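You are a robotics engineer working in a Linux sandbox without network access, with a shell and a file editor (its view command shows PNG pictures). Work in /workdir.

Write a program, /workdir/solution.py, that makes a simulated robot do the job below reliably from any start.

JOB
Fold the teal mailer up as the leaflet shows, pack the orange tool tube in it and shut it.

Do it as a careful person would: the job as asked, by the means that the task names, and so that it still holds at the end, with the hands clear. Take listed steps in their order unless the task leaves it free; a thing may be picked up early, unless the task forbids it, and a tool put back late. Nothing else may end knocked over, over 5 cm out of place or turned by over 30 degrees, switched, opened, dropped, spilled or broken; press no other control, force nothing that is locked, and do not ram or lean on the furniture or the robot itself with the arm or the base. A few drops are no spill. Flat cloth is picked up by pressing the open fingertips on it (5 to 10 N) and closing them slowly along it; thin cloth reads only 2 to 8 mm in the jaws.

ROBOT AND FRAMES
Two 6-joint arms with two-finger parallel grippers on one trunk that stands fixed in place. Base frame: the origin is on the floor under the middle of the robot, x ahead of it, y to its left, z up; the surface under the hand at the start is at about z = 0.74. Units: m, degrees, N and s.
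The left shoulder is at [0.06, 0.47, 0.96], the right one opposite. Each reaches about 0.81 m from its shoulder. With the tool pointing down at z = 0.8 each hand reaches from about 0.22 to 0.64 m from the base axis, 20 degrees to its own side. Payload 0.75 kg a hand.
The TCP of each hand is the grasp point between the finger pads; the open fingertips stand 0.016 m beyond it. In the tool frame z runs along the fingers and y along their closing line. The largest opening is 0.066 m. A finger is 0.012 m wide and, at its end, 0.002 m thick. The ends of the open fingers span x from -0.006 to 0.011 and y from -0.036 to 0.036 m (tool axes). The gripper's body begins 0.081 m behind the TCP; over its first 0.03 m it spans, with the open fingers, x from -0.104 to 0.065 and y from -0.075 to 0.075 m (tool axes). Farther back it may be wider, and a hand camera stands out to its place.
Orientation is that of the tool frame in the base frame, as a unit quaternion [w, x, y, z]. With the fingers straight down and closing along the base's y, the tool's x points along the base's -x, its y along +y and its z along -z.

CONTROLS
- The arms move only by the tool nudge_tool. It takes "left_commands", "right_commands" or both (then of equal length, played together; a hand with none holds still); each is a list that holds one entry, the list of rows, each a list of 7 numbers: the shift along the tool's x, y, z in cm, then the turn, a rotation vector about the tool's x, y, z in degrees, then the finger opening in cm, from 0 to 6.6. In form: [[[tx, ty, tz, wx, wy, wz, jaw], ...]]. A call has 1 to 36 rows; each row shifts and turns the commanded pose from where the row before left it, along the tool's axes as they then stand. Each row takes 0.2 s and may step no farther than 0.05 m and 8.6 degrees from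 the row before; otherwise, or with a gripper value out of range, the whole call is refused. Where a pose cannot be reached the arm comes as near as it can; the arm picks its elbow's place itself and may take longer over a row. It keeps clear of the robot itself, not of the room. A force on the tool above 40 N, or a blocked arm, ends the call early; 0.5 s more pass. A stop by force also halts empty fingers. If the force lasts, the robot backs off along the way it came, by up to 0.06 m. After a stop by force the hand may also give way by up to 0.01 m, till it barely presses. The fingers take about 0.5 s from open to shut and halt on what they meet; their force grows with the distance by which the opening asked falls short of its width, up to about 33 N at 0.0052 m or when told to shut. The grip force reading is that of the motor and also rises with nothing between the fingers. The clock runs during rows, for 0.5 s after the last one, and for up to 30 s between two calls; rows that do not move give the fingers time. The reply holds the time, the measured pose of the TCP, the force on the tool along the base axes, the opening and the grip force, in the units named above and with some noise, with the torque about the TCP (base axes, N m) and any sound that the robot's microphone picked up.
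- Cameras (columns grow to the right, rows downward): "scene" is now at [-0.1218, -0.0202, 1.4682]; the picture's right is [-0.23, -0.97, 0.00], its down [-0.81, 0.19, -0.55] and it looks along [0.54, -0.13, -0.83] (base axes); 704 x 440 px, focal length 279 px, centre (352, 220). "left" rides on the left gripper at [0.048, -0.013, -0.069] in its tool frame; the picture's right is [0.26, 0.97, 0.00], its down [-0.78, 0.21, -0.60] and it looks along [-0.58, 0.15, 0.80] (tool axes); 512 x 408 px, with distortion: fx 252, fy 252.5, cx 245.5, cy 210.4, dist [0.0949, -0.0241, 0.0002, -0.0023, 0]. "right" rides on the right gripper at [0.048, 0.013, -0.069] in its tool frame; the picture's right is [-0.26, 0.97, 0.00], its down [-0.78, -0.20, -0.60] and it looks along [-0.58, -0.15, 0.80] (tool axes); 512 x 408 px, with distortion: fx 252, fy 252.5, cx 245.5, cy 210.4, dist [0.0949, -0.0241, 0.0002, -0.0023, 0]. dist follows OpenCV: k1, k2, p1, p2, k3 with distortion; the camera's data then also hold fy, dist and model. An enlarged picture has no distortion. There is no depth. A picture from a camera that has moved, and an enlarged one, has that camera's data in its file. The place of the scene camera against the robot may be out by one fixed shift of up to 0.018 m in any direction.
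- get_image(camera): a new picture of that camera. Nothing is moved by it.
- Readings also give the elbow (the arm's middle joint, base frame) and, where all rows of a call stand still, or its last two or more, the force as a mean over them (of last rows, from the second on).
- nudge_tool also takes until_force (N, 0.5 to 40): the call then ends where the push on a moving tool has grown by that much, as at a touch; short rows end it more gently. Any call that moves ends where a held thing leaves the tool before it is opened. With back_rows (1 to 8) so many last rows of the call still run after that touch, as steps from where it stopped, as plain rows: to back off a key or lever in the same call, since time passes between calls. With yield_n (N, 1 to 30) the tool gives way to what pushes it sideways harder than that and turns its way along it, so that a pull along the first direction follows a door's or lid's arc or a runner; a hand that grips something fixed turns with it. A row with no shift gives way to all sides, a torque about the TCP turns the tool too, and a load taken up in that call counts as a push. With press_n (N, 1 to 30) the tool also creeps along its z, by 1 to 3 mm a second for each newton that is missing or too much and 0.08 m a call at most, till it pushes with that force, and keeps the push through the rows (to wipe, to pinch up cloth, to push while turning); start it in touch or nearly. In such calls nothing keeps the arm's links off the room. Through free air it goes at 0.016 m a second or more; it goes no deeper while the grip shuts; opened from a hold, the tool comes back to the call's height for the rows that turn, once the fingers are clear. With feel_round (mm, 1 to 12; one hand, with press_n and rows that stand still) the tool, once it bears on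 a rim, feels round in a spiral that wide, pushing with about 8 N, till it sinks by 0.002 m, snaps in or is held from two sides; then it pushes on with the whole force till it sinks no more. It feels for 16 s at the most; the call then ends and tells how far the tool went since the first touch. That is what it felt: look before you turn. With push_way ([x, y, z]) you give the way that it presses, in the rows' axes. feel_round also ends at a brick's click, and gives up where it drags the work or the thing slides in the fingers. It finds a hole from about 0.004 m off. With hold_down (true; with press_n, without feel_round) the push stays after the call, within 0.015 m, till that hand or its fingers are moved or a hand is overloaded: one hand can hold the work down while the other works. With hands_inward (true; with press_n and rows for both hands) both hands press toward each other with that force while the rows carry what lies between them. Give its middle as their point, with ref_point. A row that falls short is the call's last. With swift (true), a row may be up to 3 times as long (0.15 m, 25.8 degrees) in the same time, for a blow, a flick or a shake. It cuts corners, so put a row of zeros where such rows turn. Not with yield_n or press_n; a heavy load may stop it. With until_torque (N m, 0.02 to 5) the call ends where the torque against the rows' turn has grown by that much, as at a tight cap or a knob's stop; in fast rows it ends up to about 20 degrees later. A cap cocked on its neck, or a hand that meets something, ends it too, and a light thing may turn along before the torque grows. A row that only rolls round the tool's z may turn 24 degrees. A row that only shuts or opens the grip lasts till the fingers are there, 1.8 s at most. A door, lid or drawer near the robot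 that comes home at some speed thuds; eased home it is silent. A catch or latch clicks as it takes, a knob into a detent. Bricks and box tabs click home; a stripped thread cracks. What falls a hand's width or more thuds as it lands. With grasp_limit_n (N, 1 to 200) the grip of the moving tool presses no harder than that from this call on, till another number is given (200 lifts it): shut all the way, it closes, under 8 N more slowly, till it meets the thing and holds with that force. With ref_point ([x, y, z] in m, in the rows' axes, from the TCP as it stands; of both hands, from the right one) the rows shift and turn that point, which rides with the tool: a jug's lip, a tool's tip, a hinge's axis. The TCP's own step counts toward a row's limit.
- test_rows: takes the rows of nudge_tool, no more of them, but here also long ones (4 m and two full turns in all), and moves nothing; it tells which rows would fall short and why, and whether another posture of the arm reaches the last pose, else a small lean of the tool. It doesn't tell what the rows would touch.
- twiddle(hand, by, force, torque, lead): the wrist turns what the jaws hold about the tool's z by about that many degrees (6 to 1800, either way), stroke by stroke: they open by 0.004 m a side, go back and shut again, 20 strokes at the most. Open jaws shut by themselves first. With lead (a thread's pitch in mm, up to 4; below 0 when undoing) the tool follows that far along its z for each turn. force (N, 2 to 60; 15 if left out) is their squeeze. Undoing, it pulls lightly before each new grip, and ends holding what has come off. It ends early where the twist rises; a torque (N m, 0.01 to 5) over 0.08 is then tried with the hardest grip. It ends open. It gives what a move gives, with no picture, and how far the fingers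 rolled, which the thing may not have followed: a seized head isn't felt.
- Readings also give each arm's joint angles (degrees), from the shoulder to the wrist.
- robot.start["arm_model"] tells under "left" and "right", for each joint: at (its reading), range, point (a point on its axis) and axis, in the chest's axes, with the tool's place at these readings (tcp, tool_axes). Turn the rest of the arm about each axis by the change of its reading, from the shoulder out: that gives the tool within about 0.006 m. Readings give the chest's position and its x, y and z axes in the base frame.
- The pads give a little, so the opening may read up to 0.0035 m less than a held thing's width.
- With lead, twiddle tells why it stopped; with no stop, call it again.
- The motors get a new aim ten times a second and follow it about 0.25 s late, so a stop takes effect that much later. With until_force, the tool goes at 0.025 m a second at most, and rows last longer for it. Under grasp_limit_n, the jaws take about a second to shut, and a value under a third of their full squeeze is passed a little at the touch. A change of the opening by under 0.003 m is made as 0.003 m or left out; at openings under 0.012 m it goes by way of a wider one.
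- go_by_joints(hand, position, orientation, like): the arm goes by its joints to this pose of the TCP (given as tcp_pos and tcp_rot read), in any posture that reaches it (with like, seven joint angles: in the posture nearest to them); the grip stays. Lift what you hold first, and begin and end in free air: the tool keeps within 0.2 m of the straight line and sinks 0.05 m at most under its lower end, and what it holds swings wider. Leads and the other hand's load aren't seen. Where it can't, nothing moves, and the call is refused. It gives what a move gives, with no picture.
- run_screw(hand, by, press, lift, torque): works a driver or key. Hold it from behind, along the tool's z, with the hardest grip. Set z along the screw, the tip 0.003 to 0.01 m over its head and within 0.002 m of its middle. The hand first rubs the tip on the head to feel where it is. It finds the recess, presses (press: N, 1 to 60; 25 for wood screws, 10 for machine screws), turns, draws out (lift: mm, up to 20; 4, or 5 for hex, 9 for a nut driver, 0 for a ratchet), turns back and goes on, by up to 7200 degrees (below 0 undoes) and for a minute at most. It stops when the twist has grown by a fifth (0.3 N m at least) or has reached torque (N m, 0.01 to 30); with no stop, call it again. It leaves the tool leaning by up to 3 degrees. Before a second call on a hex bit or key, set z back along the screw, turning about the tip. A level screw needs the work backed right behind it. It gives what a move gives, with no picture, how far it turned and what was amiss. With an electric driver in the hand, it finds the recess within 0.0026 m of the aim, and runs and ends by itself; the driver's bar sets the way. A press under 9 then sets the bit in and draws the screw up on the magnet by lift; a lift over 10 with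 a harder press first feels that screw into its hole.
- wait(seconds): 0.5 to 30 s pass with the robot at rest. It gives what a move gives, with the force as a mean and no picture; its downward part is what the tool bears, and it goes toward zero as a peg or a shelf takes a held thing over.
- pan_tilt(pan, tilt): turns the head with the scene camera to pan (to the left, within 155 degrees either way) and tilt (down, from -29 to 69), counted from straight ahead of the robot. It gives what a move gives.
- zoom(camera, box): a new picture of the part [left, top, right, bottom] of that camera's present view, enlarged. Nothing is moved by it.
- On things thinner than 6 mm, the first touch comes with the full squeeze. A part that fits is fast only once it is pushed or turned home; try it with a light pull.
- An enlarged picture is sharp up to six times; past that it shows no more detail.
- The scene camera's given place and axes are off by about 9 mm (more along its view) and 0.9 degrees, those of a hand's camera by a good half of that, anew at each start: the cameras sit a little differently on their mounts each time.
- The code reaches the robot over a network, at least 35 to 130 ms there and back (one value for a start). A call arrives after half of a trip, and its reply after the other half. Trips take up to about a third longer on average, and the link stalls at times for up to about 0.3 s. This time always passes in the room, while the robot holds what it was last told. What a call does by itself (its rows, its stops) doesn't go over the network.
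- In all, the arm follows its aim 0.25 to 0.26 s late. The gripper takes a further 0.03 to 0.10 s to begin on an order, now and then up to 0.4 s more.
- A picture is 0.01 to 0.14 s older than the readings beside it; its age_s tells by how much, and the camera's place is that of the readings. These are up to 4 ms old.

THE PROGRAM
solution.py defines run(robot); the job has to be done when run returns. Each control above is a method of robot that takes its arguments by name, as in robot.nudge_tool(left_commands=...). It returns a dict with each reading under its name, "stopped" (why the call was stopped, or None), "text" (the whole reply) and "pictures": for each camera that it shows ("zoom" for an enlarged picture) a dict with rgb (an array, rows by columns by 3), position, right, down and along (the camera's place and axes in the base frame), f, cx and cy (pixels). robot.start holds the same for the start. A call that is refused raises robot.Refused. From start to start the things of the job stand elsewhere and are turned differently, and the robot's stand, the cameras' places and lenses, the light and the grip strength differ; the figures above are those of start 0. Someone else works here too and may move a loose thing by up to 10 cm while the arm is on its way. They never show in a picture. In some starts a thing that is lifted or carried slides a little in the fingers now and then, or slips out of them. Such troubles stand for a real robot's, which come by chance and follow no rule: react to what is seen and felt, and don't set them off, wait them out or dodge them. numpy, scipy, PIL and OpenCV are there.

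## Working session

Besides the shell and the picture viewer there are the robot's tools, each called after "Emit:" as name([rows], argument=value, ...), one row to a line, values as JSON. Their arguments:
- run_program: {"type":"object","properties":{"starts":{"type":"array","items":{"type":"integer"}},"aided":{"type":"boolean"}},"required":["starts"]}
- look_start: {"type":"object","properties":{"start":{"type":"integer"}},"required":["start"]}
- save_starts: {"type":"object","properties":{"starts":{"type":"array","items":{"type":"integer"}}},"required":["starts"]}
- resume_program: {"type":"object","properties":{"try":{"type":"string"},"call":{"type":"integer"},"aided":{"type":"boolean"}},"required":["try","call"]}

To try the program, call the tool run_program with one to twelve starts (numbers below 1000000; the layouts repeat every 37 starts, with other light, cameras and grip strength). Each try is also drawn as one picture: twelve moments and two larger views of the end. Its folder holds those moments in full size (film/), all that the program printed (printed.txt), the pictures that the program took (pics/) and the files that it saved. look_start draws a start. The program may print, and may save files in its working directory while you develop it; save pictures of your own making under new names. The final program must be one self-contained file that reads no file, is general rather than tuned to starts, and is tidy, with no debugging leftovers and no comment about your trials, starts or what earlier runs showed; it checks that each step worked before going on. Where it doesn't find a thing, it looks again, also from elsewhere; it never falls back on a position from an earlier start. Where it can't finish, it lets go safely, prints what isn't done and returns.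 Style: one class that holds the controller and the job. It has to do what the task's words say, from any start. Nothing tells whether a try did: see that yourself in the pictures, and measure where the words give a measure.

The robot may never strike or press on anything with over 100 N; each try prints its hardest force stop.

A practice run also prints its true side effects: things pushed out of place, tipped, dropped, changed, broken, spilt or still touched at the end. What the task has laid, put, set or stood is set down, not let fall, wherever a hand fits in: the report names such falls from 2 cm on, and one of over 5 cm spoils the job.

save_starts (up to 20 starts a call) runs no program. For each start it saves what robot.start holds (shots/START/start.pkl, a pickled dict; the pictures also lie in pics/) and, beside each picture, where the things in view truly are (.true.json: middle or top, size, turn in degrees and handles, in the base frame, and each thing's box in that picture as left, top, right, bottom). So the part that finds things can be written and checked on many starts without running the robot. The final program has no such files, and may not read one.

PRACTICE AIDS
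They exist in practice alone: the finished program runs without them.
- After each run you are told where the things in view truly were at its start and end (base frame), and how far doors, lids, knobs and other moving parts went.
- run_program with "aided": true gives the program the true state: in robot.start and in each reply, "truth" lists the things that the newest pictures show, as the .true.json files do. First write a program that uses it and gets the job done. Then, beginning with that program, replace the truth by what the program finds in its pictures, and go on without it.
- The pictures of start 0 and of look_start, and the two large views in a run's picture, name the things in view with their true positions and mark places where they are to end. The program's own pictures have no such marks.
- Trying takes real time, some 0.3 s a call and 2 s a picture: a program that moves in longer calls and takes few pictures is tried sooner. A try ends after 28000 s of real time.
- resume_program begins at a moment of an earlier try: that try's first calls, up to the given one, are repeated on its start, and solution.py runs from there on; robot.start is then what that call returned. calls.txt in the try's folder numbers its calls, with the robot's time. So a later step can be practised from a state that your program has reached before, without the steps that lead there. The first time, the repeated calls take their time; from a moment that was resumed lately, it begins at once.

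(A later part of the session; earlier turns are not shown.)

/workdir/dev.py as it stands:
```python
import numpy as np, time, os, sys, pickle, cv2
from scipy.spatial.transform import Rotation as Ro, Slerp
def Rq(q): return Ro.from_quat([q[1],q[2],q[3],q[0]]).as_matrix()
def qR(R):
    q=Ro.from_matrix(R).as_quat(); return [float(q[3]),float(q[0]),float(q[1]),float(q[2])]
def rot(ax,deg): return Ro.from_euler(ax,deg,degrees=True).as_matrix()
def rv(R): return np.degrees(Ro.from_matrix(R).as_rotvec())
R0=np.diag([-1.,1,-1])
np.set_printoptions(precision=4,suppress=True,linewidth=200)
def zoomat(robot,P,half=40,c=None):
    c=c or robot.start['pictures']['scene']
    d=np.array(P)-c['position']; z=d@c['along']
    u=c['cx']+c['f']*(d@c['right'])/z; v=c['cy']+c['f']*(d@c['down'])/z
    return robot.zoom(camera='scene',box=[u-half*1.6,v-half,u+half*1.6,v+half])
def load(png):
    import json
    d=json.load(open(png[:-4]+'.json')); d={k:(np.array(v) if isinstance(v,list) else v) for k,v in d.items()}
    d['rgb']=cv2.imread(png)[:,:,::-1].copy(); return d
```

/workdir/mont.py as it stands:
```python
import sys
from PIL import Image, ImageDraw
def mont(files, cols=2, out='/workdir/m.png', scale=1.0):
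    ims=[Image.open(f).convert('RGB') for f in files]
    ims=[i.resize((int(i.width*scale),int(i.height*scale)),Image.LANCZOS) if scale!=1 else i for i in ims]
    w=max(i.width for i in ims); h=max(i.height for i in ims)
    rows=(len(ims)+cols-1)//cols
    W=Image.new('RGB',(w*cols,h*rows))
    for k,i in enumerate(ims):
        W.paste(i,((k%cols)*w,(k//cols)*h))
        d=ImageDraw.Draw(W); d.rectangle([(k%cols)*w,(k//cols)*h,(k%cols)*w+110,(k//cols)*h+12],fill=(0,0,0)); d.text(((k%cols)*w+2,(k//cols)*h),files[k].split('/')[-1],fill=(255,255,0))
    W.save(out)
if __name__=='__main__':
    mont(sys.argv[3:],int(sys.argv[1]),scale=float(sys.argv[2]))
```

View /workdir/m.png

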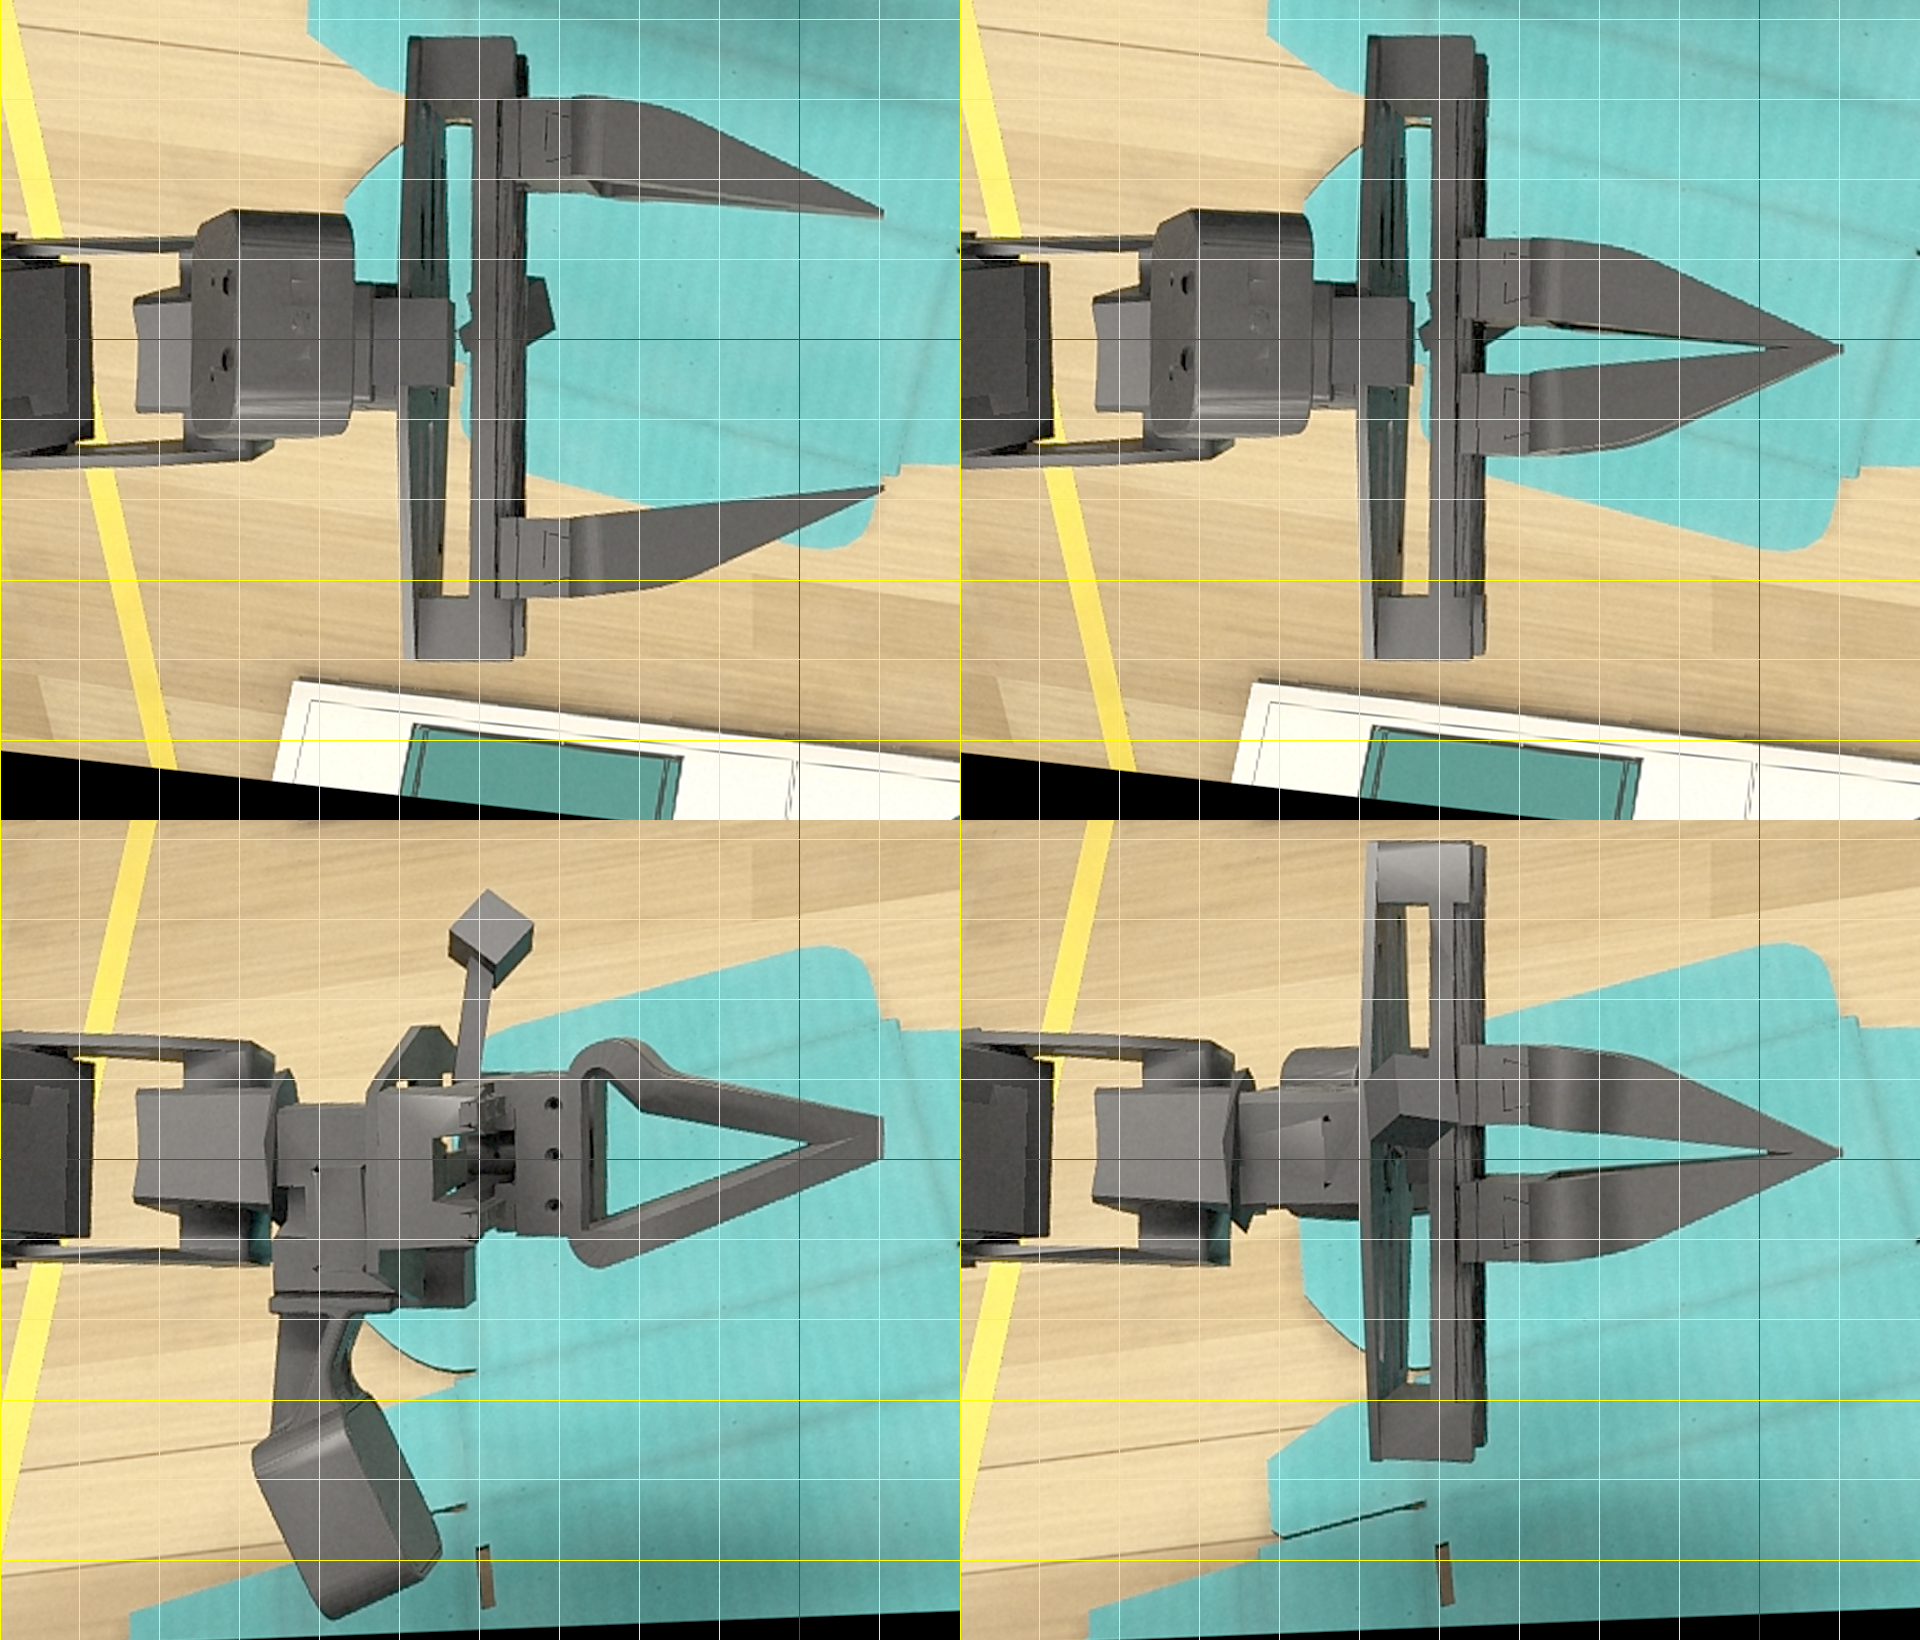

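View /workdir/flat.png

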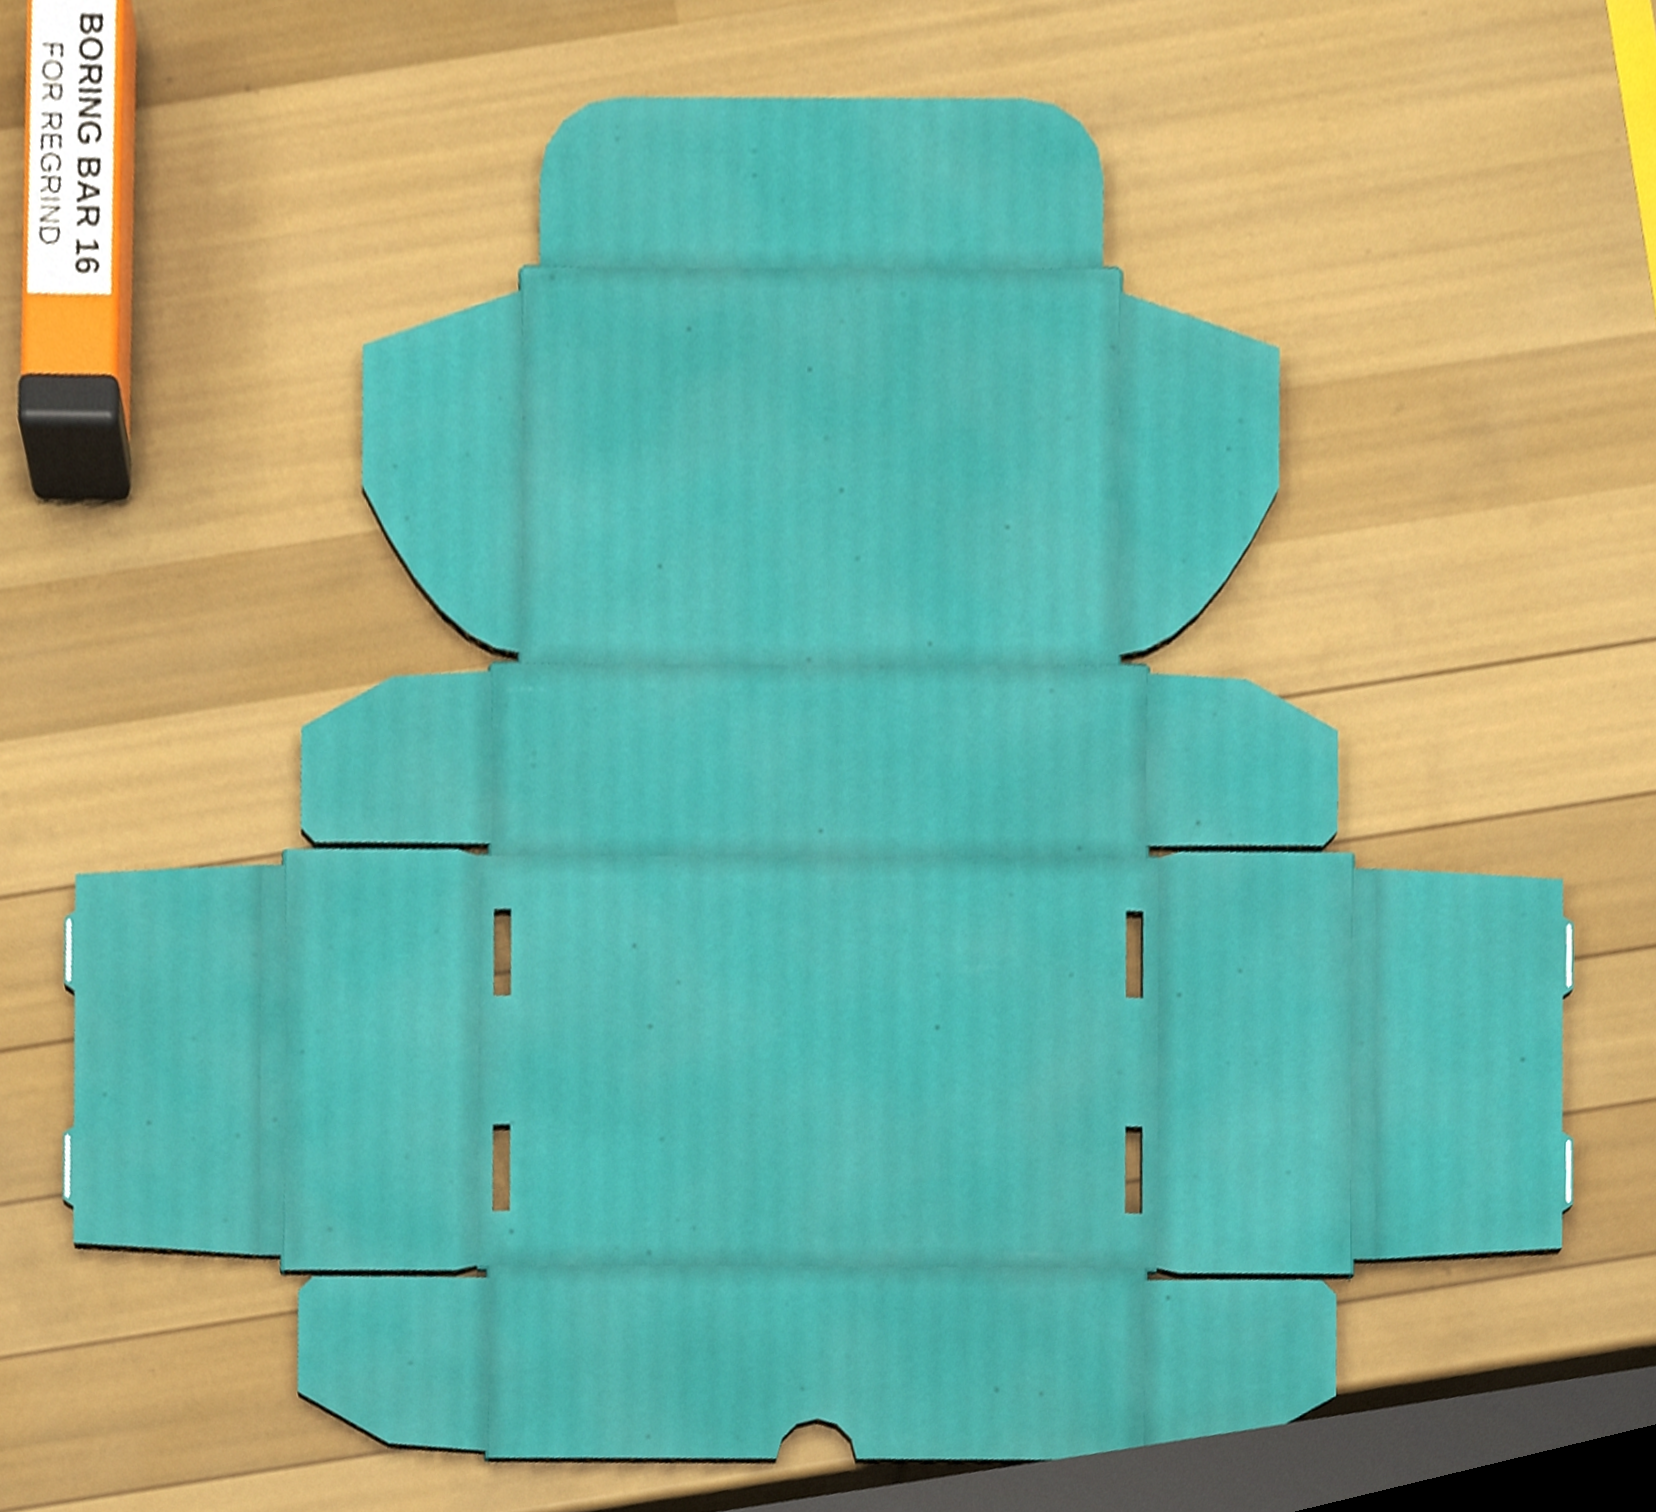

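```bash
cd /workdir
cat >> dev.py <<'EOF'

TIP=np.array([0.0025,0,0.016])
def frame(z,x):
    z=np.array(z,float); z/=np.linalg.norm(z); x=np.array(x,float); x-=z*(x@z); x/=np.linalg.norm(x)
    return np.c_[x,np.cross(z,x),z]
class Ctl:
    def __init__(s,robot):
        s.robot=robot; s.r=robot.start; s.cmd={}
        for h in('left','right'):
            s.cmd[h]=[np.array(s.r[h+'_tcp_pos']),Rq(s.r[h+'_tcp_rot']),6.6]
        s.cam=robot.start['pictures'].get('scene') if robot.start.get('pictures') else None
    def read(s,h): return np.array(s.r[h+'_tcp_pos']),Rq(s.r[h+'_tcp_rot'])
    def tip(s,h):
        p,R=s.read(h); return p+R@TIP
    def jump(s,h,tip,R):
        p=np.array(tip)-R@TIP
        s.r=s.robot.go_by_joints(hand=h,position=[float(a) for a in p],orientation=qR(R)); s.cmd[h][:2]=p,R
    def rows(s,h,way,v,w):
        p,R,j=s.cmd[h]; t=p+R@TIP; out=[]
        for t2,R2,j2 in way:
            t2=t if t2 is None else np.array(t2,float); R2=R if R2 is None else R2; j2=j if j2 is None else j2
            d=Ro.from_matrix(R.T@R2).as_rotvec()
            n=max(1,int(np.ceil(max(np.linalg.norm(t2-t)/(v*0.2),np.degrees(np.linalg.norm(d))/(w*0.2))-1e-6)))
            for k in range(1,n+1):
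                Rk=R@Ro.from_rotvec(d*k/n).as_matrix(); out.append((t+(t2-t)*k/n-Rk@TIP,Rk,j2))
            t,R,j=t2,R2,j2
        return out
    def go(s,v=0.1,w=35,hold=0,kw={},**ways):
        P={h:s.rows(h,way,v,w) for h,way in ways.items()}
        n=max(len(a) for a in P.values())+hold
        for h in P: P[h]+= [P[h][-1]]*(n-len(P[h]))
        for i in range(0,n,36):
            args={}
            for h in P:
                rows=[]
                for p,R,j in P[h][i:i+36]:
                    p0,R1,_=s.cmd[h]
                    rows.append([float(a) for a in (*(100*R1.T@(p-p0)),*rv(R1.T@R),j)]); s.cmd[h]=[p,R,j]
                args[h+'_commands']=[rows]
            s.r=s.robot.nudge_tool(**args,**kw)
            if s.r['stopped']: print('STOP',s.r['stopped']); break
        return s.r
    def truth(s,r): return {t['name'].replace('teal mailer ',''):t for t in r.get('truth',[])}
    def setM(s,r):
        t=s.truth(r)['teal mailer']; s.c=np.array([*t['centre'][:2],0.74]); s.M=rot('z',t['yaw']+90)
    def W(s,u,v,z): return s.c+s.M@np.array([u,v,z])/1000
    def L(s,p): return 1000*s.M.T@(p-s.c)
    def look(s,tag='',at=(30,0,30),half=60,hs=('left','right')):
        r=zoomat(s.robot,s.W(*at),half,s.cam); T=s.truth(r)
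        ab=lambda k:''.join(w[0] for w in k.split())
        m=T.get('teal mailer')
        print(tag,'|',' '.join(f"{ab(k)}={t['now']:.0f}" for k,t in sorted(T.items()) if 'now' in t), '| M',m and (s.L(np.array(m['centre'])).round(0),m['yaw'],m['tilt']),
          '|',' '.join(f"{h[0]}:{s.L(s.tip(h)).round(1)} F{(s.M.T@s.r[h+'_contact_force']).round(1)}" for h in hs))
        return T
EOF
cat > solution.py <<'EOF'
import sys; sys.path.insert(0,'/workdir')
from dev import *
def run(robot):
    c=Ctl(robot); c.setM(robot.start); W=c.W; M=c.M
    RL=M@rot('x',-30)@R0
    RR=M@rot('x',35)@R0
    c.go(left=[(W(0,40,150),RL,0)],right=[(W(0,-230,150),RR,0)])
    c.go(left=[(W(0,40,20),RL,0)],right=[(W(0,-230,20),RR,0)])
    c.look('above',at=(0,-80,30))
    for z in (5,0,-5,-10,-15):
        c.go(v=0.03,hold=2,left=[(W(0,40,z),RL,0)],right=[(W(0,-225,max(z,-5)),RR,0)])
        print(z,c.L(c.tip('left')),c.r['left_mean force'],c.L(c.tip('right')),c.r['right_mean force'])
    c.look('down',at=(0,-200,10),half=25)
    for v in (-215,-205,-195):
        c.go(v=0.02,hold=2,right=[(W(0,v,-5),RR,0)]); c.look(f'v{v}',at=(0,-200,10),half=25)
    for v,z in ((-195,5),(-195,15),(-190,30),(-170,50),(-140,60),(-110,60),(-90,55),(-70,45)):
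        c.go(v=0.03,hold=2,right=[(W(0,v,z),RR,0)]); c.look(f'v{v} z{z}',at=(0,-130,30),half=45)
    c.go(v=0.05,hold=2,right=[(W(0,-200,100),RR,0)]); c.look('off',at=(0,-130,30),half=45)
    robot.wait(seconds=10); c.look('off',at=(0,-130,30),half=45)
EOF
```

```text
(no output)
```

Emit:
run_program(starts=[18], aided=true)

```text
start 18: the program ran to its end; ended at 45 s after 35 calls; force stops 1, the hardest at 51 N; side effects: mailer is still touched; picture: runs/005_start18/film.png
truly, at the start (base frame, m): teal mailer middle [0.322, -0.048, 0.741], turned -89.0 degrees; orange tool tube middle [0.538, 0.152, 0.753], turned -7.0 degrees; teal mailer inside top [0.326, -0.048, 0.743], turned -89.0 degrees; teal mailer right back ear middle [0.406, -0.161, 0.741], turned to 0.0 degrees (shut 90.0, open 0.0); teal mailer right wall top middle [0.325, -0.198, 0.741], turned to 0.0 degrees (shut 90.0, open 0.0); teal mailer right outer wall middle [0.325, -0.168, 0.741], turned to -0.0 degrees (shut 90.0, open 0.0); teal mailer right inner wall middle [0.326, -0.228, 0.741], turned to 0.0 degrees (shut 90.0, open 0.0); teal mailer left wall top middle [0.319, 0.101, 0.741], turned to 0.0 degrees (shut 90.0, open 0.0); teal mailer left inner wall middle [0.319, 0.131, 0.741], turned to 0.0 degrees (shut 90.0, open 0.0); teal mailer left outer wall middle [0.32, 0.072, 0.741], turned to -0.0 degrees (shut 90.0, open 0.0); teal mailer right lid wing middle [0.49, -0.146, 0.741], turned to 0.0 degrees (shut 90.0, open 0.0); teal mailer right front ear middle [0.243, -0.165, 0.741], turned to -0.0 degrees (shut 90.0, open 0.0); teal mailer left back ear middle [0.402, 0.068, 0.741], turned to 0.0 degrees (shut 90.0, open 0.0); teal mailer back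 wall middle [0.406, -0.047, 0.741], turned to -0.0 degrees (shut 90.0, open 0.0); teal mailer left front ear middle [0.238, 0.065, 0.741], turned to -0.0 degrees (shut 90.0, open 0.0); teal mailer lid middle [0.487, -0.045, 0.741], turned to -0.0 degrees (shut 90.0, open 0.0)
truly, at the end (base frame, m): teal mailer middle [0.325, -0.055, 0.741], turned -89.0 degrees; orange tool tube middle [0.538, 0.152, 0.753], turned -7.0 degrees; teal mailer inside top [0.329, -0.055, 0.743], turned -89.0 degrees; teal mailer left outer wall middle [0.322, 0.065, 0.742], turned to 0.0 degrees (shut 90.0, open 0.0); teal mailer back wall middle [0.408, -0.053, 0.741], turned to -0.0 degrees (shut 90.0, open 0.0); teal mailer front wall middle [0.242, -0.056, 0.742], turned to 0.0 degrees (shut 90.0, open 0.0); teal mailer left wall top middle [0.322, 0.095, 0.742], turned to -0.0 degrees (shut 90.0, open 0.0); teal mailer left back ear middle [0.404, 0.062, 0.742], turned to 0.0 degrees (shut 90.0, open 0.0); teal mailer left front ear middle [0.241, 0.058, 0.742], turned to 0.0 degrees (shut 90.0, open 0.0); teal mailer right inner wall middle [0.329, -0.234, 0.742], turned to -0.0 degrees (shut 90.0, open 0.0); teal mailer left inner wall middle [0.321, 0.124, 0.742], turned to -0.0 degrees (shut 90.0, open 0.0); teal mailer right wall top middle [0.328, -0.205, 0.742], turned to -0.0 degrees (shut 90.0, open 0.0); teal mailer right outer wall middle [0.328, -0.175, 0.742], turned to 0.0 degrees (shut 90.0, open 0.0); teal mailer lid middle [0.489, -0.051, 0.741], turned to -0.0 degrees (shut 90.0, open 0.0); teal mailer left lid wing middle [0.488, 0.05, 0.741], turned to 0.0 degrees (shut 90.0, open 0.0); teal mailer right front ear middle [0.246, -0.171, 0.742], turned to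 0.0 degrees (shut 90.0, open 0.0)
truly, parts that move: teal mailer right back ear turns from 90 (shut) to 0 (open) degrees: 0 at the start, 0 to 0 on the way, 0 at the end; teal mailer right wall top turns from 90 (shut) to 0 (open) degrees: 0 at the start, 0 to 0 on the way, -0 at the end; teal mailer right outer wall turns from 90 (shut) to 0 (open) degrees: -0 at the start, -0 to 0.1 on the way, 0 at the end; teal mailer right inner wall turns from 90 (shut) to 0 (open) degrees: 0 at the start, 0 to 0 on the way, -0 at the end; teal mailer left wall top turns from 90 (shut) to 0 (open) degrees: 0 at the start, 0 to 0 on the way, -0 at the end; teal mailer left inner wall turns from 90 (shut) to 0 (open) degrees: 0 at the start, 0 to 0 on the way, -0 at the end; teal mailer left outer wall turns from 90 (shut) to 0 (open) degrees: -0 at the start, -0 to -0 on the way, 0 at the end; teal mailer right lid wing turns from 90 (shut) to 0 (open) degrees: 0 at the start, 0 to 0 on the way, 0 at the end
.1 0.3 1.9]
v-205 | bw=0 fw=0 lbe=0 lfe=0 liw=-0 low=0 lwt=-0 rbe=0 rfe=0 riw=-0 row=0 rwt=-0 | M (array([ 3., -7.,  1.]), -89.0, 0) | l:[ 4.4 34.   4.4] F[-0.6  0.7  1.6] r:[  -1.4 -213.3    5.7] F[-3.  -1.8  1.9]
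v-195 | bw=0 fw=0 lbe=0 lfe=0 liw=-0 low=0 lwt=-0 rbe=0 rfe=0 riw=-0 row=0 rwt=-0 | M (array([ 3., -7.,  1.]), -89.0, 0) | l:[ 4.5 34.   4.5] F[-0.5  0.6  1. ] r:[  -1.9 -205.1    4.9] F[-2.8 -1.4  3.2]
v-195 z5 | bw=0 fw=0 lbe=0 lfe=0 liw=-0 low=0 lwt=-0 rbe=0 rfe=0 riw=-0 row=0 rwt=-0 | M (array([ 3., -7.,  1.]), -89.0, 0) | l:[ 4.5 34.   4.5] F[-0.8  0.  -0.4] r:[  -4.4 -206.5    6.6] F[ 0.9  0.2 -2.7]
v-195 z15 | bw=0 fw=0 lbe=0 lfe=0 liw=-0 low=0 lwt=-0 rbe=0 rfe=0 riw=-0 row=0 rwt=-0 | M (array([ 3., -7.,  1.]), -89.0, 0) | l:[ 4.5 34.1  4.5] F[-0.  -0.4  1.3] r:[  -2.5 -205.6   17.9] F[ 1.7  0.9 -3. ]
v-190 z30 | bw=0 fw=0 lbe=0 lfe=0 liw=-0 low=0 lwt=-0 rbe=0 rfe=0 riw=-0 row=0 rwt=-0 | M (array([ 3., -7.,  1.]), -89.0, 0) | l:[ 4.5 34.1  4.5] F[-0.4 -0.5 -0.4] r:[  -3.3 -201.8   31.6] F[ 0.5  0.6 -2.9]
v-170 z50 | bw=0 fw=0 lbe=0 lfe=0 liw=-0 low=0 lwt=-0 l=-0 rbe=0 rfe=0 riw=-0 row=0 rwt=-0 | M (array([ 3., -7.,  1.]), -89.0, 0) | l:[ 4.5 34.1  4.5] F[-0.8 -1.2  0.3] r:[  -5.1 -182.5   50.9] F[-0.1  0.  -2.9]
v-140 z60 | bw=0 fw=0 lbe=0 lfe=0 liw=-0 low=0 lwt=-0 l=-0 rbe=0 rfe=0 riw=-0 row=0 rwt=-0 | M (array([ 3., -7.,  1.]), -89.0, 0) | l:[ 4.5 34.1  4.5] F[ 0.2 -0.5  1.3] r:[  -7.8 -152.6   61. ] F[ 0.6 -1.  -2.2]
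v-110 z60 | bw=0 fw=0 lbe=0 lfe=0 liw=-0 low=0 lwt=-0 l=-0 rbe=0 rfe=0 riw=-0 row=0 rwt=-0 | M (array([ 3., -7.,  1.]), -89.0, 0) | l:[ 4.5 34.1  4.5] F[-0.8  0.1  0.1] r:[  -2.8 -122.4   71.1] F[-3.5 -3.   1.2]
v-90 z55 | bw=0 fw=0 lbe=0 lfe=0 liw=-0 low=0 lwt=-0 l=-0 rbe=0 rfe=0 riw=-0 row=0 rwt=-0 | M (array([ 3., -7.,  1.]), -89.0, 0) | l:[ 4.5 34.1  4.5] F[-0.9 -0.5  0.4] r:[  -3.5 -103.8   67. ] F[-1.9 -2.3  1.8]
v-70 z45 | bw=0 fw=0 lbe=0 lfe=0 liw=-0 low=0 lwt=-0 l=-0 rbe=0 rfe=0 riw=-0 row=0 rwt=-0 | M (array([ 3., -7.,  1.]), -89.0, 0) | l:[ 4.6 34.1  4.5] F[ 0.8 -0.4  1.6] r:[ -3.3 -82.8  58. ] F[-1.6 -3.1  2.1]
off | bw=0 fw=0 lbe=0 lfe=0 liw=-0 llw=0 low=0 lwt=-0 l=-0 rfe=0 riw=-0 row=0 rwt=-0 | M (array([ 3., -7.,  1.]), -89.0, 0) | l:[ 4.5 34.1  4.5] F[0.3 0.1 0.8] r:[  -1.  -209.6  105.1] F[ 2.1  1.5 -1.7]
off | bw=-0 fw=0 lbe=0 lfe=0 liw=-0 llw=0 low=0 lwt=-0 l=-0 rfe=0 riw=-0 row=0 rwt=-0 | M (array([ 3., -7.,  1.]), -89.0, 0) | l:[ 4.5 34.1  4.5] F[0.3 0.1 0.8] r:[  -1.  -209.6  105.1] F[ 2.1  1.5 -1.7]
```

```bash
cd /workdir; head -10 runs/005_start18/printed.txt | sed 's/|.*| M/| M/'; python3 mont.py 3 0.8 $(ls runs/005_start18/pics/*zoom.png | head -6)
```

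```text
above | M (array([0., 0., 1.]), -89.0, 0) | l:[ 3.2 38.4 28.5] F[-0.2  0.2  0.9] r:[   2.8 -226.7   28.3] F[-0.5  0.9  1.4]
5 [ 2.6364 39.1509 12.7637] [-0.73, 1.03, 1.67] [  -0.4879 -222.8384    9.8905] [-1.99, -1.0, 2.06]
0 [ 1.7979 40.5283  5.7375] [-2.1, 2.49, 1.69] [  -1.4295 -222.904     5.2115] [-1.78, -0.85, 2.08]
-5 [ 2.402  38.9559  4.2682] [-2.54, 5.37, 6.32] [  -1.4308 -223.0728    3.6335] [-10.59, -7.13, 21.01]
-10 [ 4.0528 36.4836  3.9379] [-4.06, 7.13, 11.21] [  -1.3308 -223.0746    3.6335] [-12.32, -9.32, 23.09]
-15 [ 4.5462 34.7915  3.6845] [-3.67, 7.58, 14.39] [  -1.3308 -223.0746    3.6335] [-12.66, -9.2, 22.89]
down | M (array([ 3., -6.,  1.]), -89.0, 0) | l:[ 4.5 34.8  3.7] F[-3.8  6.9 15.4] r:[  -1.3 -223.1    3.6] F[-13.9  -8.4  22.5]
STOP stopped in row 4 (right hand): the force on the tool passed its limit at 51 N (the readings are from after the stop); the commanded pose is now the measured one
v-215 | M (array([ 3., -7.,  1.]), -89.0, 0) | l:[ 4.4 34.   4.3] F[-0.5  0.4  2. ] r:[  -0.1 -220.9    6.1] F[0.1 0.3 1.9]
v-205 | M (array([ 3., -7.,  1.]), -89.0, 0) | l:[ 4.4 34.   4.4] F[-0.6  0.7  1.6] r:[  -1.4 -213.3    5.7] F[-3.  -1.8  1.9]
```

View /workdir/m.png

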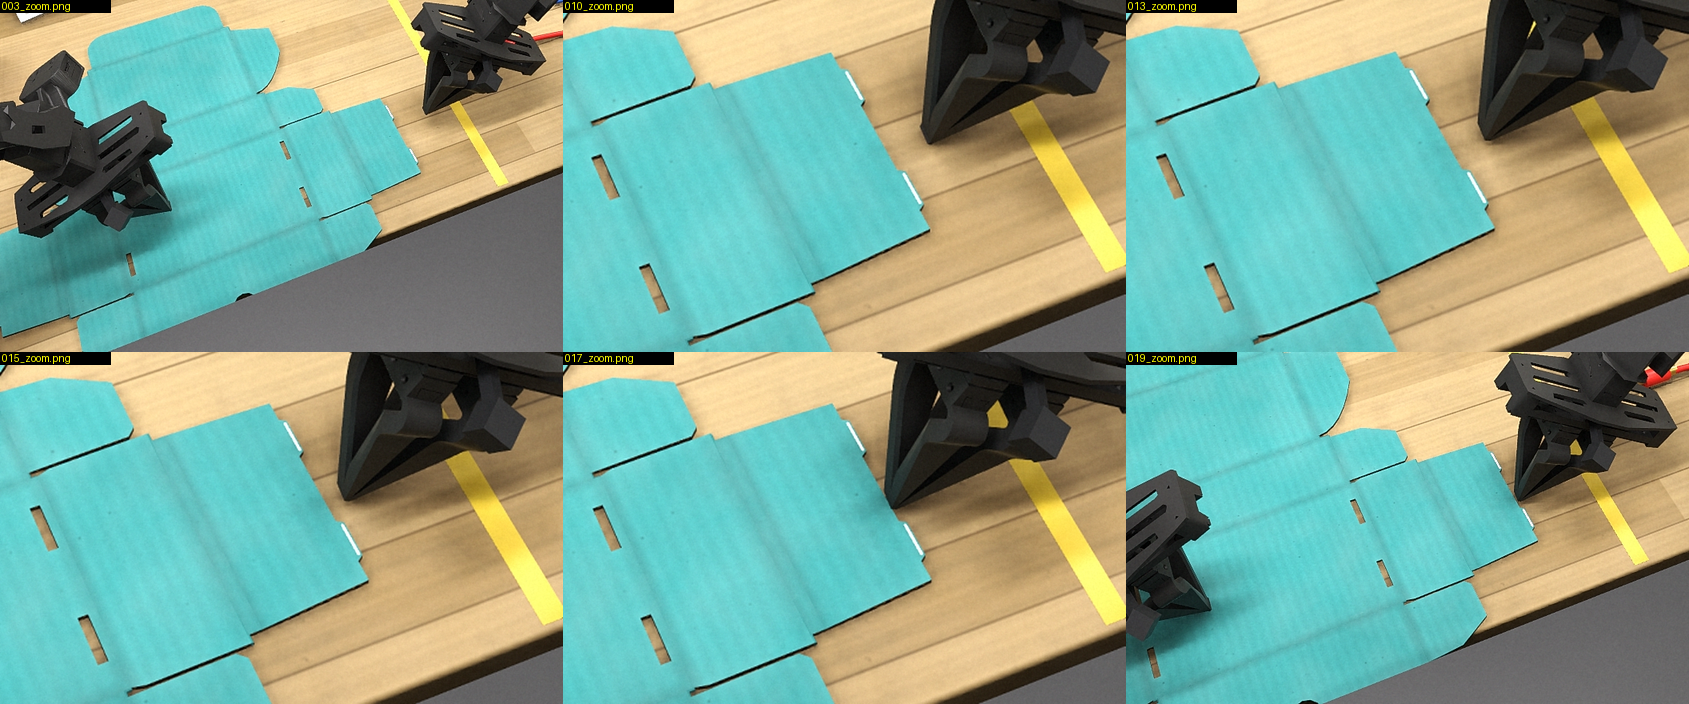

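```bash
cd /workdir
cat > kin.py <<'EOF'
import numpy as np
from scipy.spatial.transform import Rotation as Ro
def Rx(a): c,s=np.cos(a),np.sin(a); return np.array([[1,0,0],[0,c,-s],[0,s,c]])
def Ry(a): c,s=np.cos(a),np.sin(a); return np.array([[c,0,s],[0,1,0],[-s,0,c]])
def Rz(a): c,s=np.cos(a),np.sin(a); return np.array([[c,-s,0],[s,c,0],[0,0,1]])
SH={'left':np.array([0.06,0.47,0.96]),'right':np.array([0.06,-0.47,0.96])}
SG={'left':np.array([-1,1,1,-1,1,-1.]),'right':np.ones(6)}
F=np.array([[0,0,1],[0,1,0],[-1,0,0.]])
LO=np.radians([-175,-104,2,-175,-105,-175]); HI=np.radians([175,70,178,175,126,175])
LT=0.2
def qread(r,h):
    a=r[h+'_joint angles']; return np.radians([a[0],a[1],a[3],a[4],a[5],a[6]])*SG[h]
def fk(h,q,full=False):
    p0=SH[h]; A=Rz(q[0]); B=A@Ry(q[1]); e=p0+B@[0.06,0,0.3]
    C=B@Ry(q[2]-np.pi/2); w=e+C[:,0]*0.3; D=C@Rx(q[3]); E=D@Ry(q[4]); G=E@Rx(q[5]); p=w+LT*G[:,0]; R=G@F
    if not full: return p,R
    ax=np.array([A[:,2],B[:,1],C[:,1],C[:,0],D[:,1],E[:,0]]); pt=np.array([p0,p0,e,w,w,w])
    return p,R,ax,pt
def jac(h,q,P=None):
    p,R,ax,pt=fk(h,q,True); P=p if P is None else P
    return np.vstack([np.cross(ax,P-pt).T,ax.T])
def ik(h,p,R,near=None):
    w=p-LT*R[:,2]-SH[h]; q1=np.arctan2(w[1],w[0]); r=np.hypot(w[0],w[1]); d=np.linalg.norm(w); a=np.hypot(.06,.3); b=.3
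    if d>a+b: return None
    g=np.arccos((a*a+d*d-b*b)/(2*a*d)); el=np.pi-np.arccos((a*a+b*b-d*d)/(2*a*b)); o=np.arctan2(.06,.3)
    q2=np.arctan2(r,w[2])-g-o; q3=el+o
    C=Rz(q1)@Ry(q2+q3-np.pi/2); N=C.T@R@F.T
    q5=np.arccos(np.clip(N[0,0],-1,1)); q4=np.arctan2(N[1,0],-N[2,0]); q6=np.arctan2(N[0,1],N[0,2])
    S=[np.array([q1,q2,q3,q4,q5,q6]),np.array([q1,q2,q3,q4-np.pi*np.sign(q4),-q5,q6-np.pi*np.sign(q6)])]
    return S[0] if near is None else min(S,key=lambda s:np.abs(s-near).sum())
def ok(q): return q is not None and (q>LO).all() and (q<HI).all()
EOF
python3 - <<'EOF'
import sys; sys.path.insert(0,'/workdir')
from kin import *; from dev import *
for s in range(4):
    r=pickle.load(open(f'/workdir/shots/{s}/start.pkl','rb'))
    for h in('left','right'):
        q=qread(r,h); p,R=fk(h,q); print((p-r[h+'_tcp_pos'])*1000, rv(R.T@Rq(r[h+'_tcp_rot'])), np.degrees(ik(h,p,R)-q).round(3).max())
EOF
cat > solution.py <<'EOF'
import sys; sys.path.insert(0,'/workdir')
from dev import *; from kin import *
def run(robot):
    c=Ctl(robot); c.setM(robot.start); W=c.W; M=c.M
    rng=np.random.default_rng(1); log=[]
    c.go(left=[([0.3,0.45,1.0],R0,6.6)],right=[([0.3,-0.45,1.0],R0,6.6)])
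    log.append(('scene',zoomat(robot,W(70,0,0),70),None))
    for h,sg in(('left',1),('right',-1)):
        n=0; qp=qread(c.r,h)
        while n<26:
            yaw=rng.uniform(-130,40)*sg; tilt=rng.uniform(0,50); az=np.radians(rng.uniform(-180,20)*sg)
            R=Ro.from_rotvec(np.radians(tilt)*np.array([np.sin(az),-np.cos(az),0])).as_matrix()@rot('z',yaw)@R0
            al=R@[-0.58,0.15*sg,0.8]
            if al[2]>-0.65: continue
            cam=W(50+rng.uniform(-40,40),rng.uniform(-40,60)*sg,0)+al/al[2]*rng.uniform(0.16,0.27)
            p=cam-R@[0.048,-0.013*sg,-0.069]; q=ik(h,p,R)
            if not ok(q) or p[2]<0.81 or q[4]<0.4 or abs(q[3])>1.7 or p[0]<0.24 or p[0]>0.48 or (p-0.2*R[:,2])[0]>0.55 or abs(q[5])>2.7 or q[2]<0.6: continue
            if n==0: c.go(**{h:[(p+R@TIP+[0,0,0.05],R,6.6)]})
            c.go(hold=4,**{h:[(p+R@TIP,R,6.6)]})
            pic=robot.get_image(camera=h); log.append((h,pic,c.r,c.cmd[h])); n+=1
        c.go(**{h:[([0.3,0.45*sg,1.0],R0,6.6)]})
    pickle.dump((log,robot.start),open('log.pkl','wb'))
EOF
```

```text
[0.5438 0.0154 0.0024] [-0.034  -0.0383 -0.0169] 0.0
[0.424  0.0114 0.1096] [-0.0669  0.037   0.0902] -0.0
[ 0.5458 -0.4059 -0.1358] [ 0.0381 -0.119   0.0143] -0.0
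[ 0.1245  0.2584 -0.9816] [-0.0393  0.0044  0.0999] 0.0
[ 0.1796 -0.6619 -0.1678] [0.0129 0.0868 0.015 ] 0.0
[ 0.2786  0.5933 -0.1776] [-0.0549 -0.0719  0.0855] -0.0
[ 0.2812 -0.2187  0.2132] [-0.0346  0.0491 -0.1037] 0.0
[-0.382   0.7002 -0.4738] [-0.0733 -0.1276  0.1004] 0.0
```

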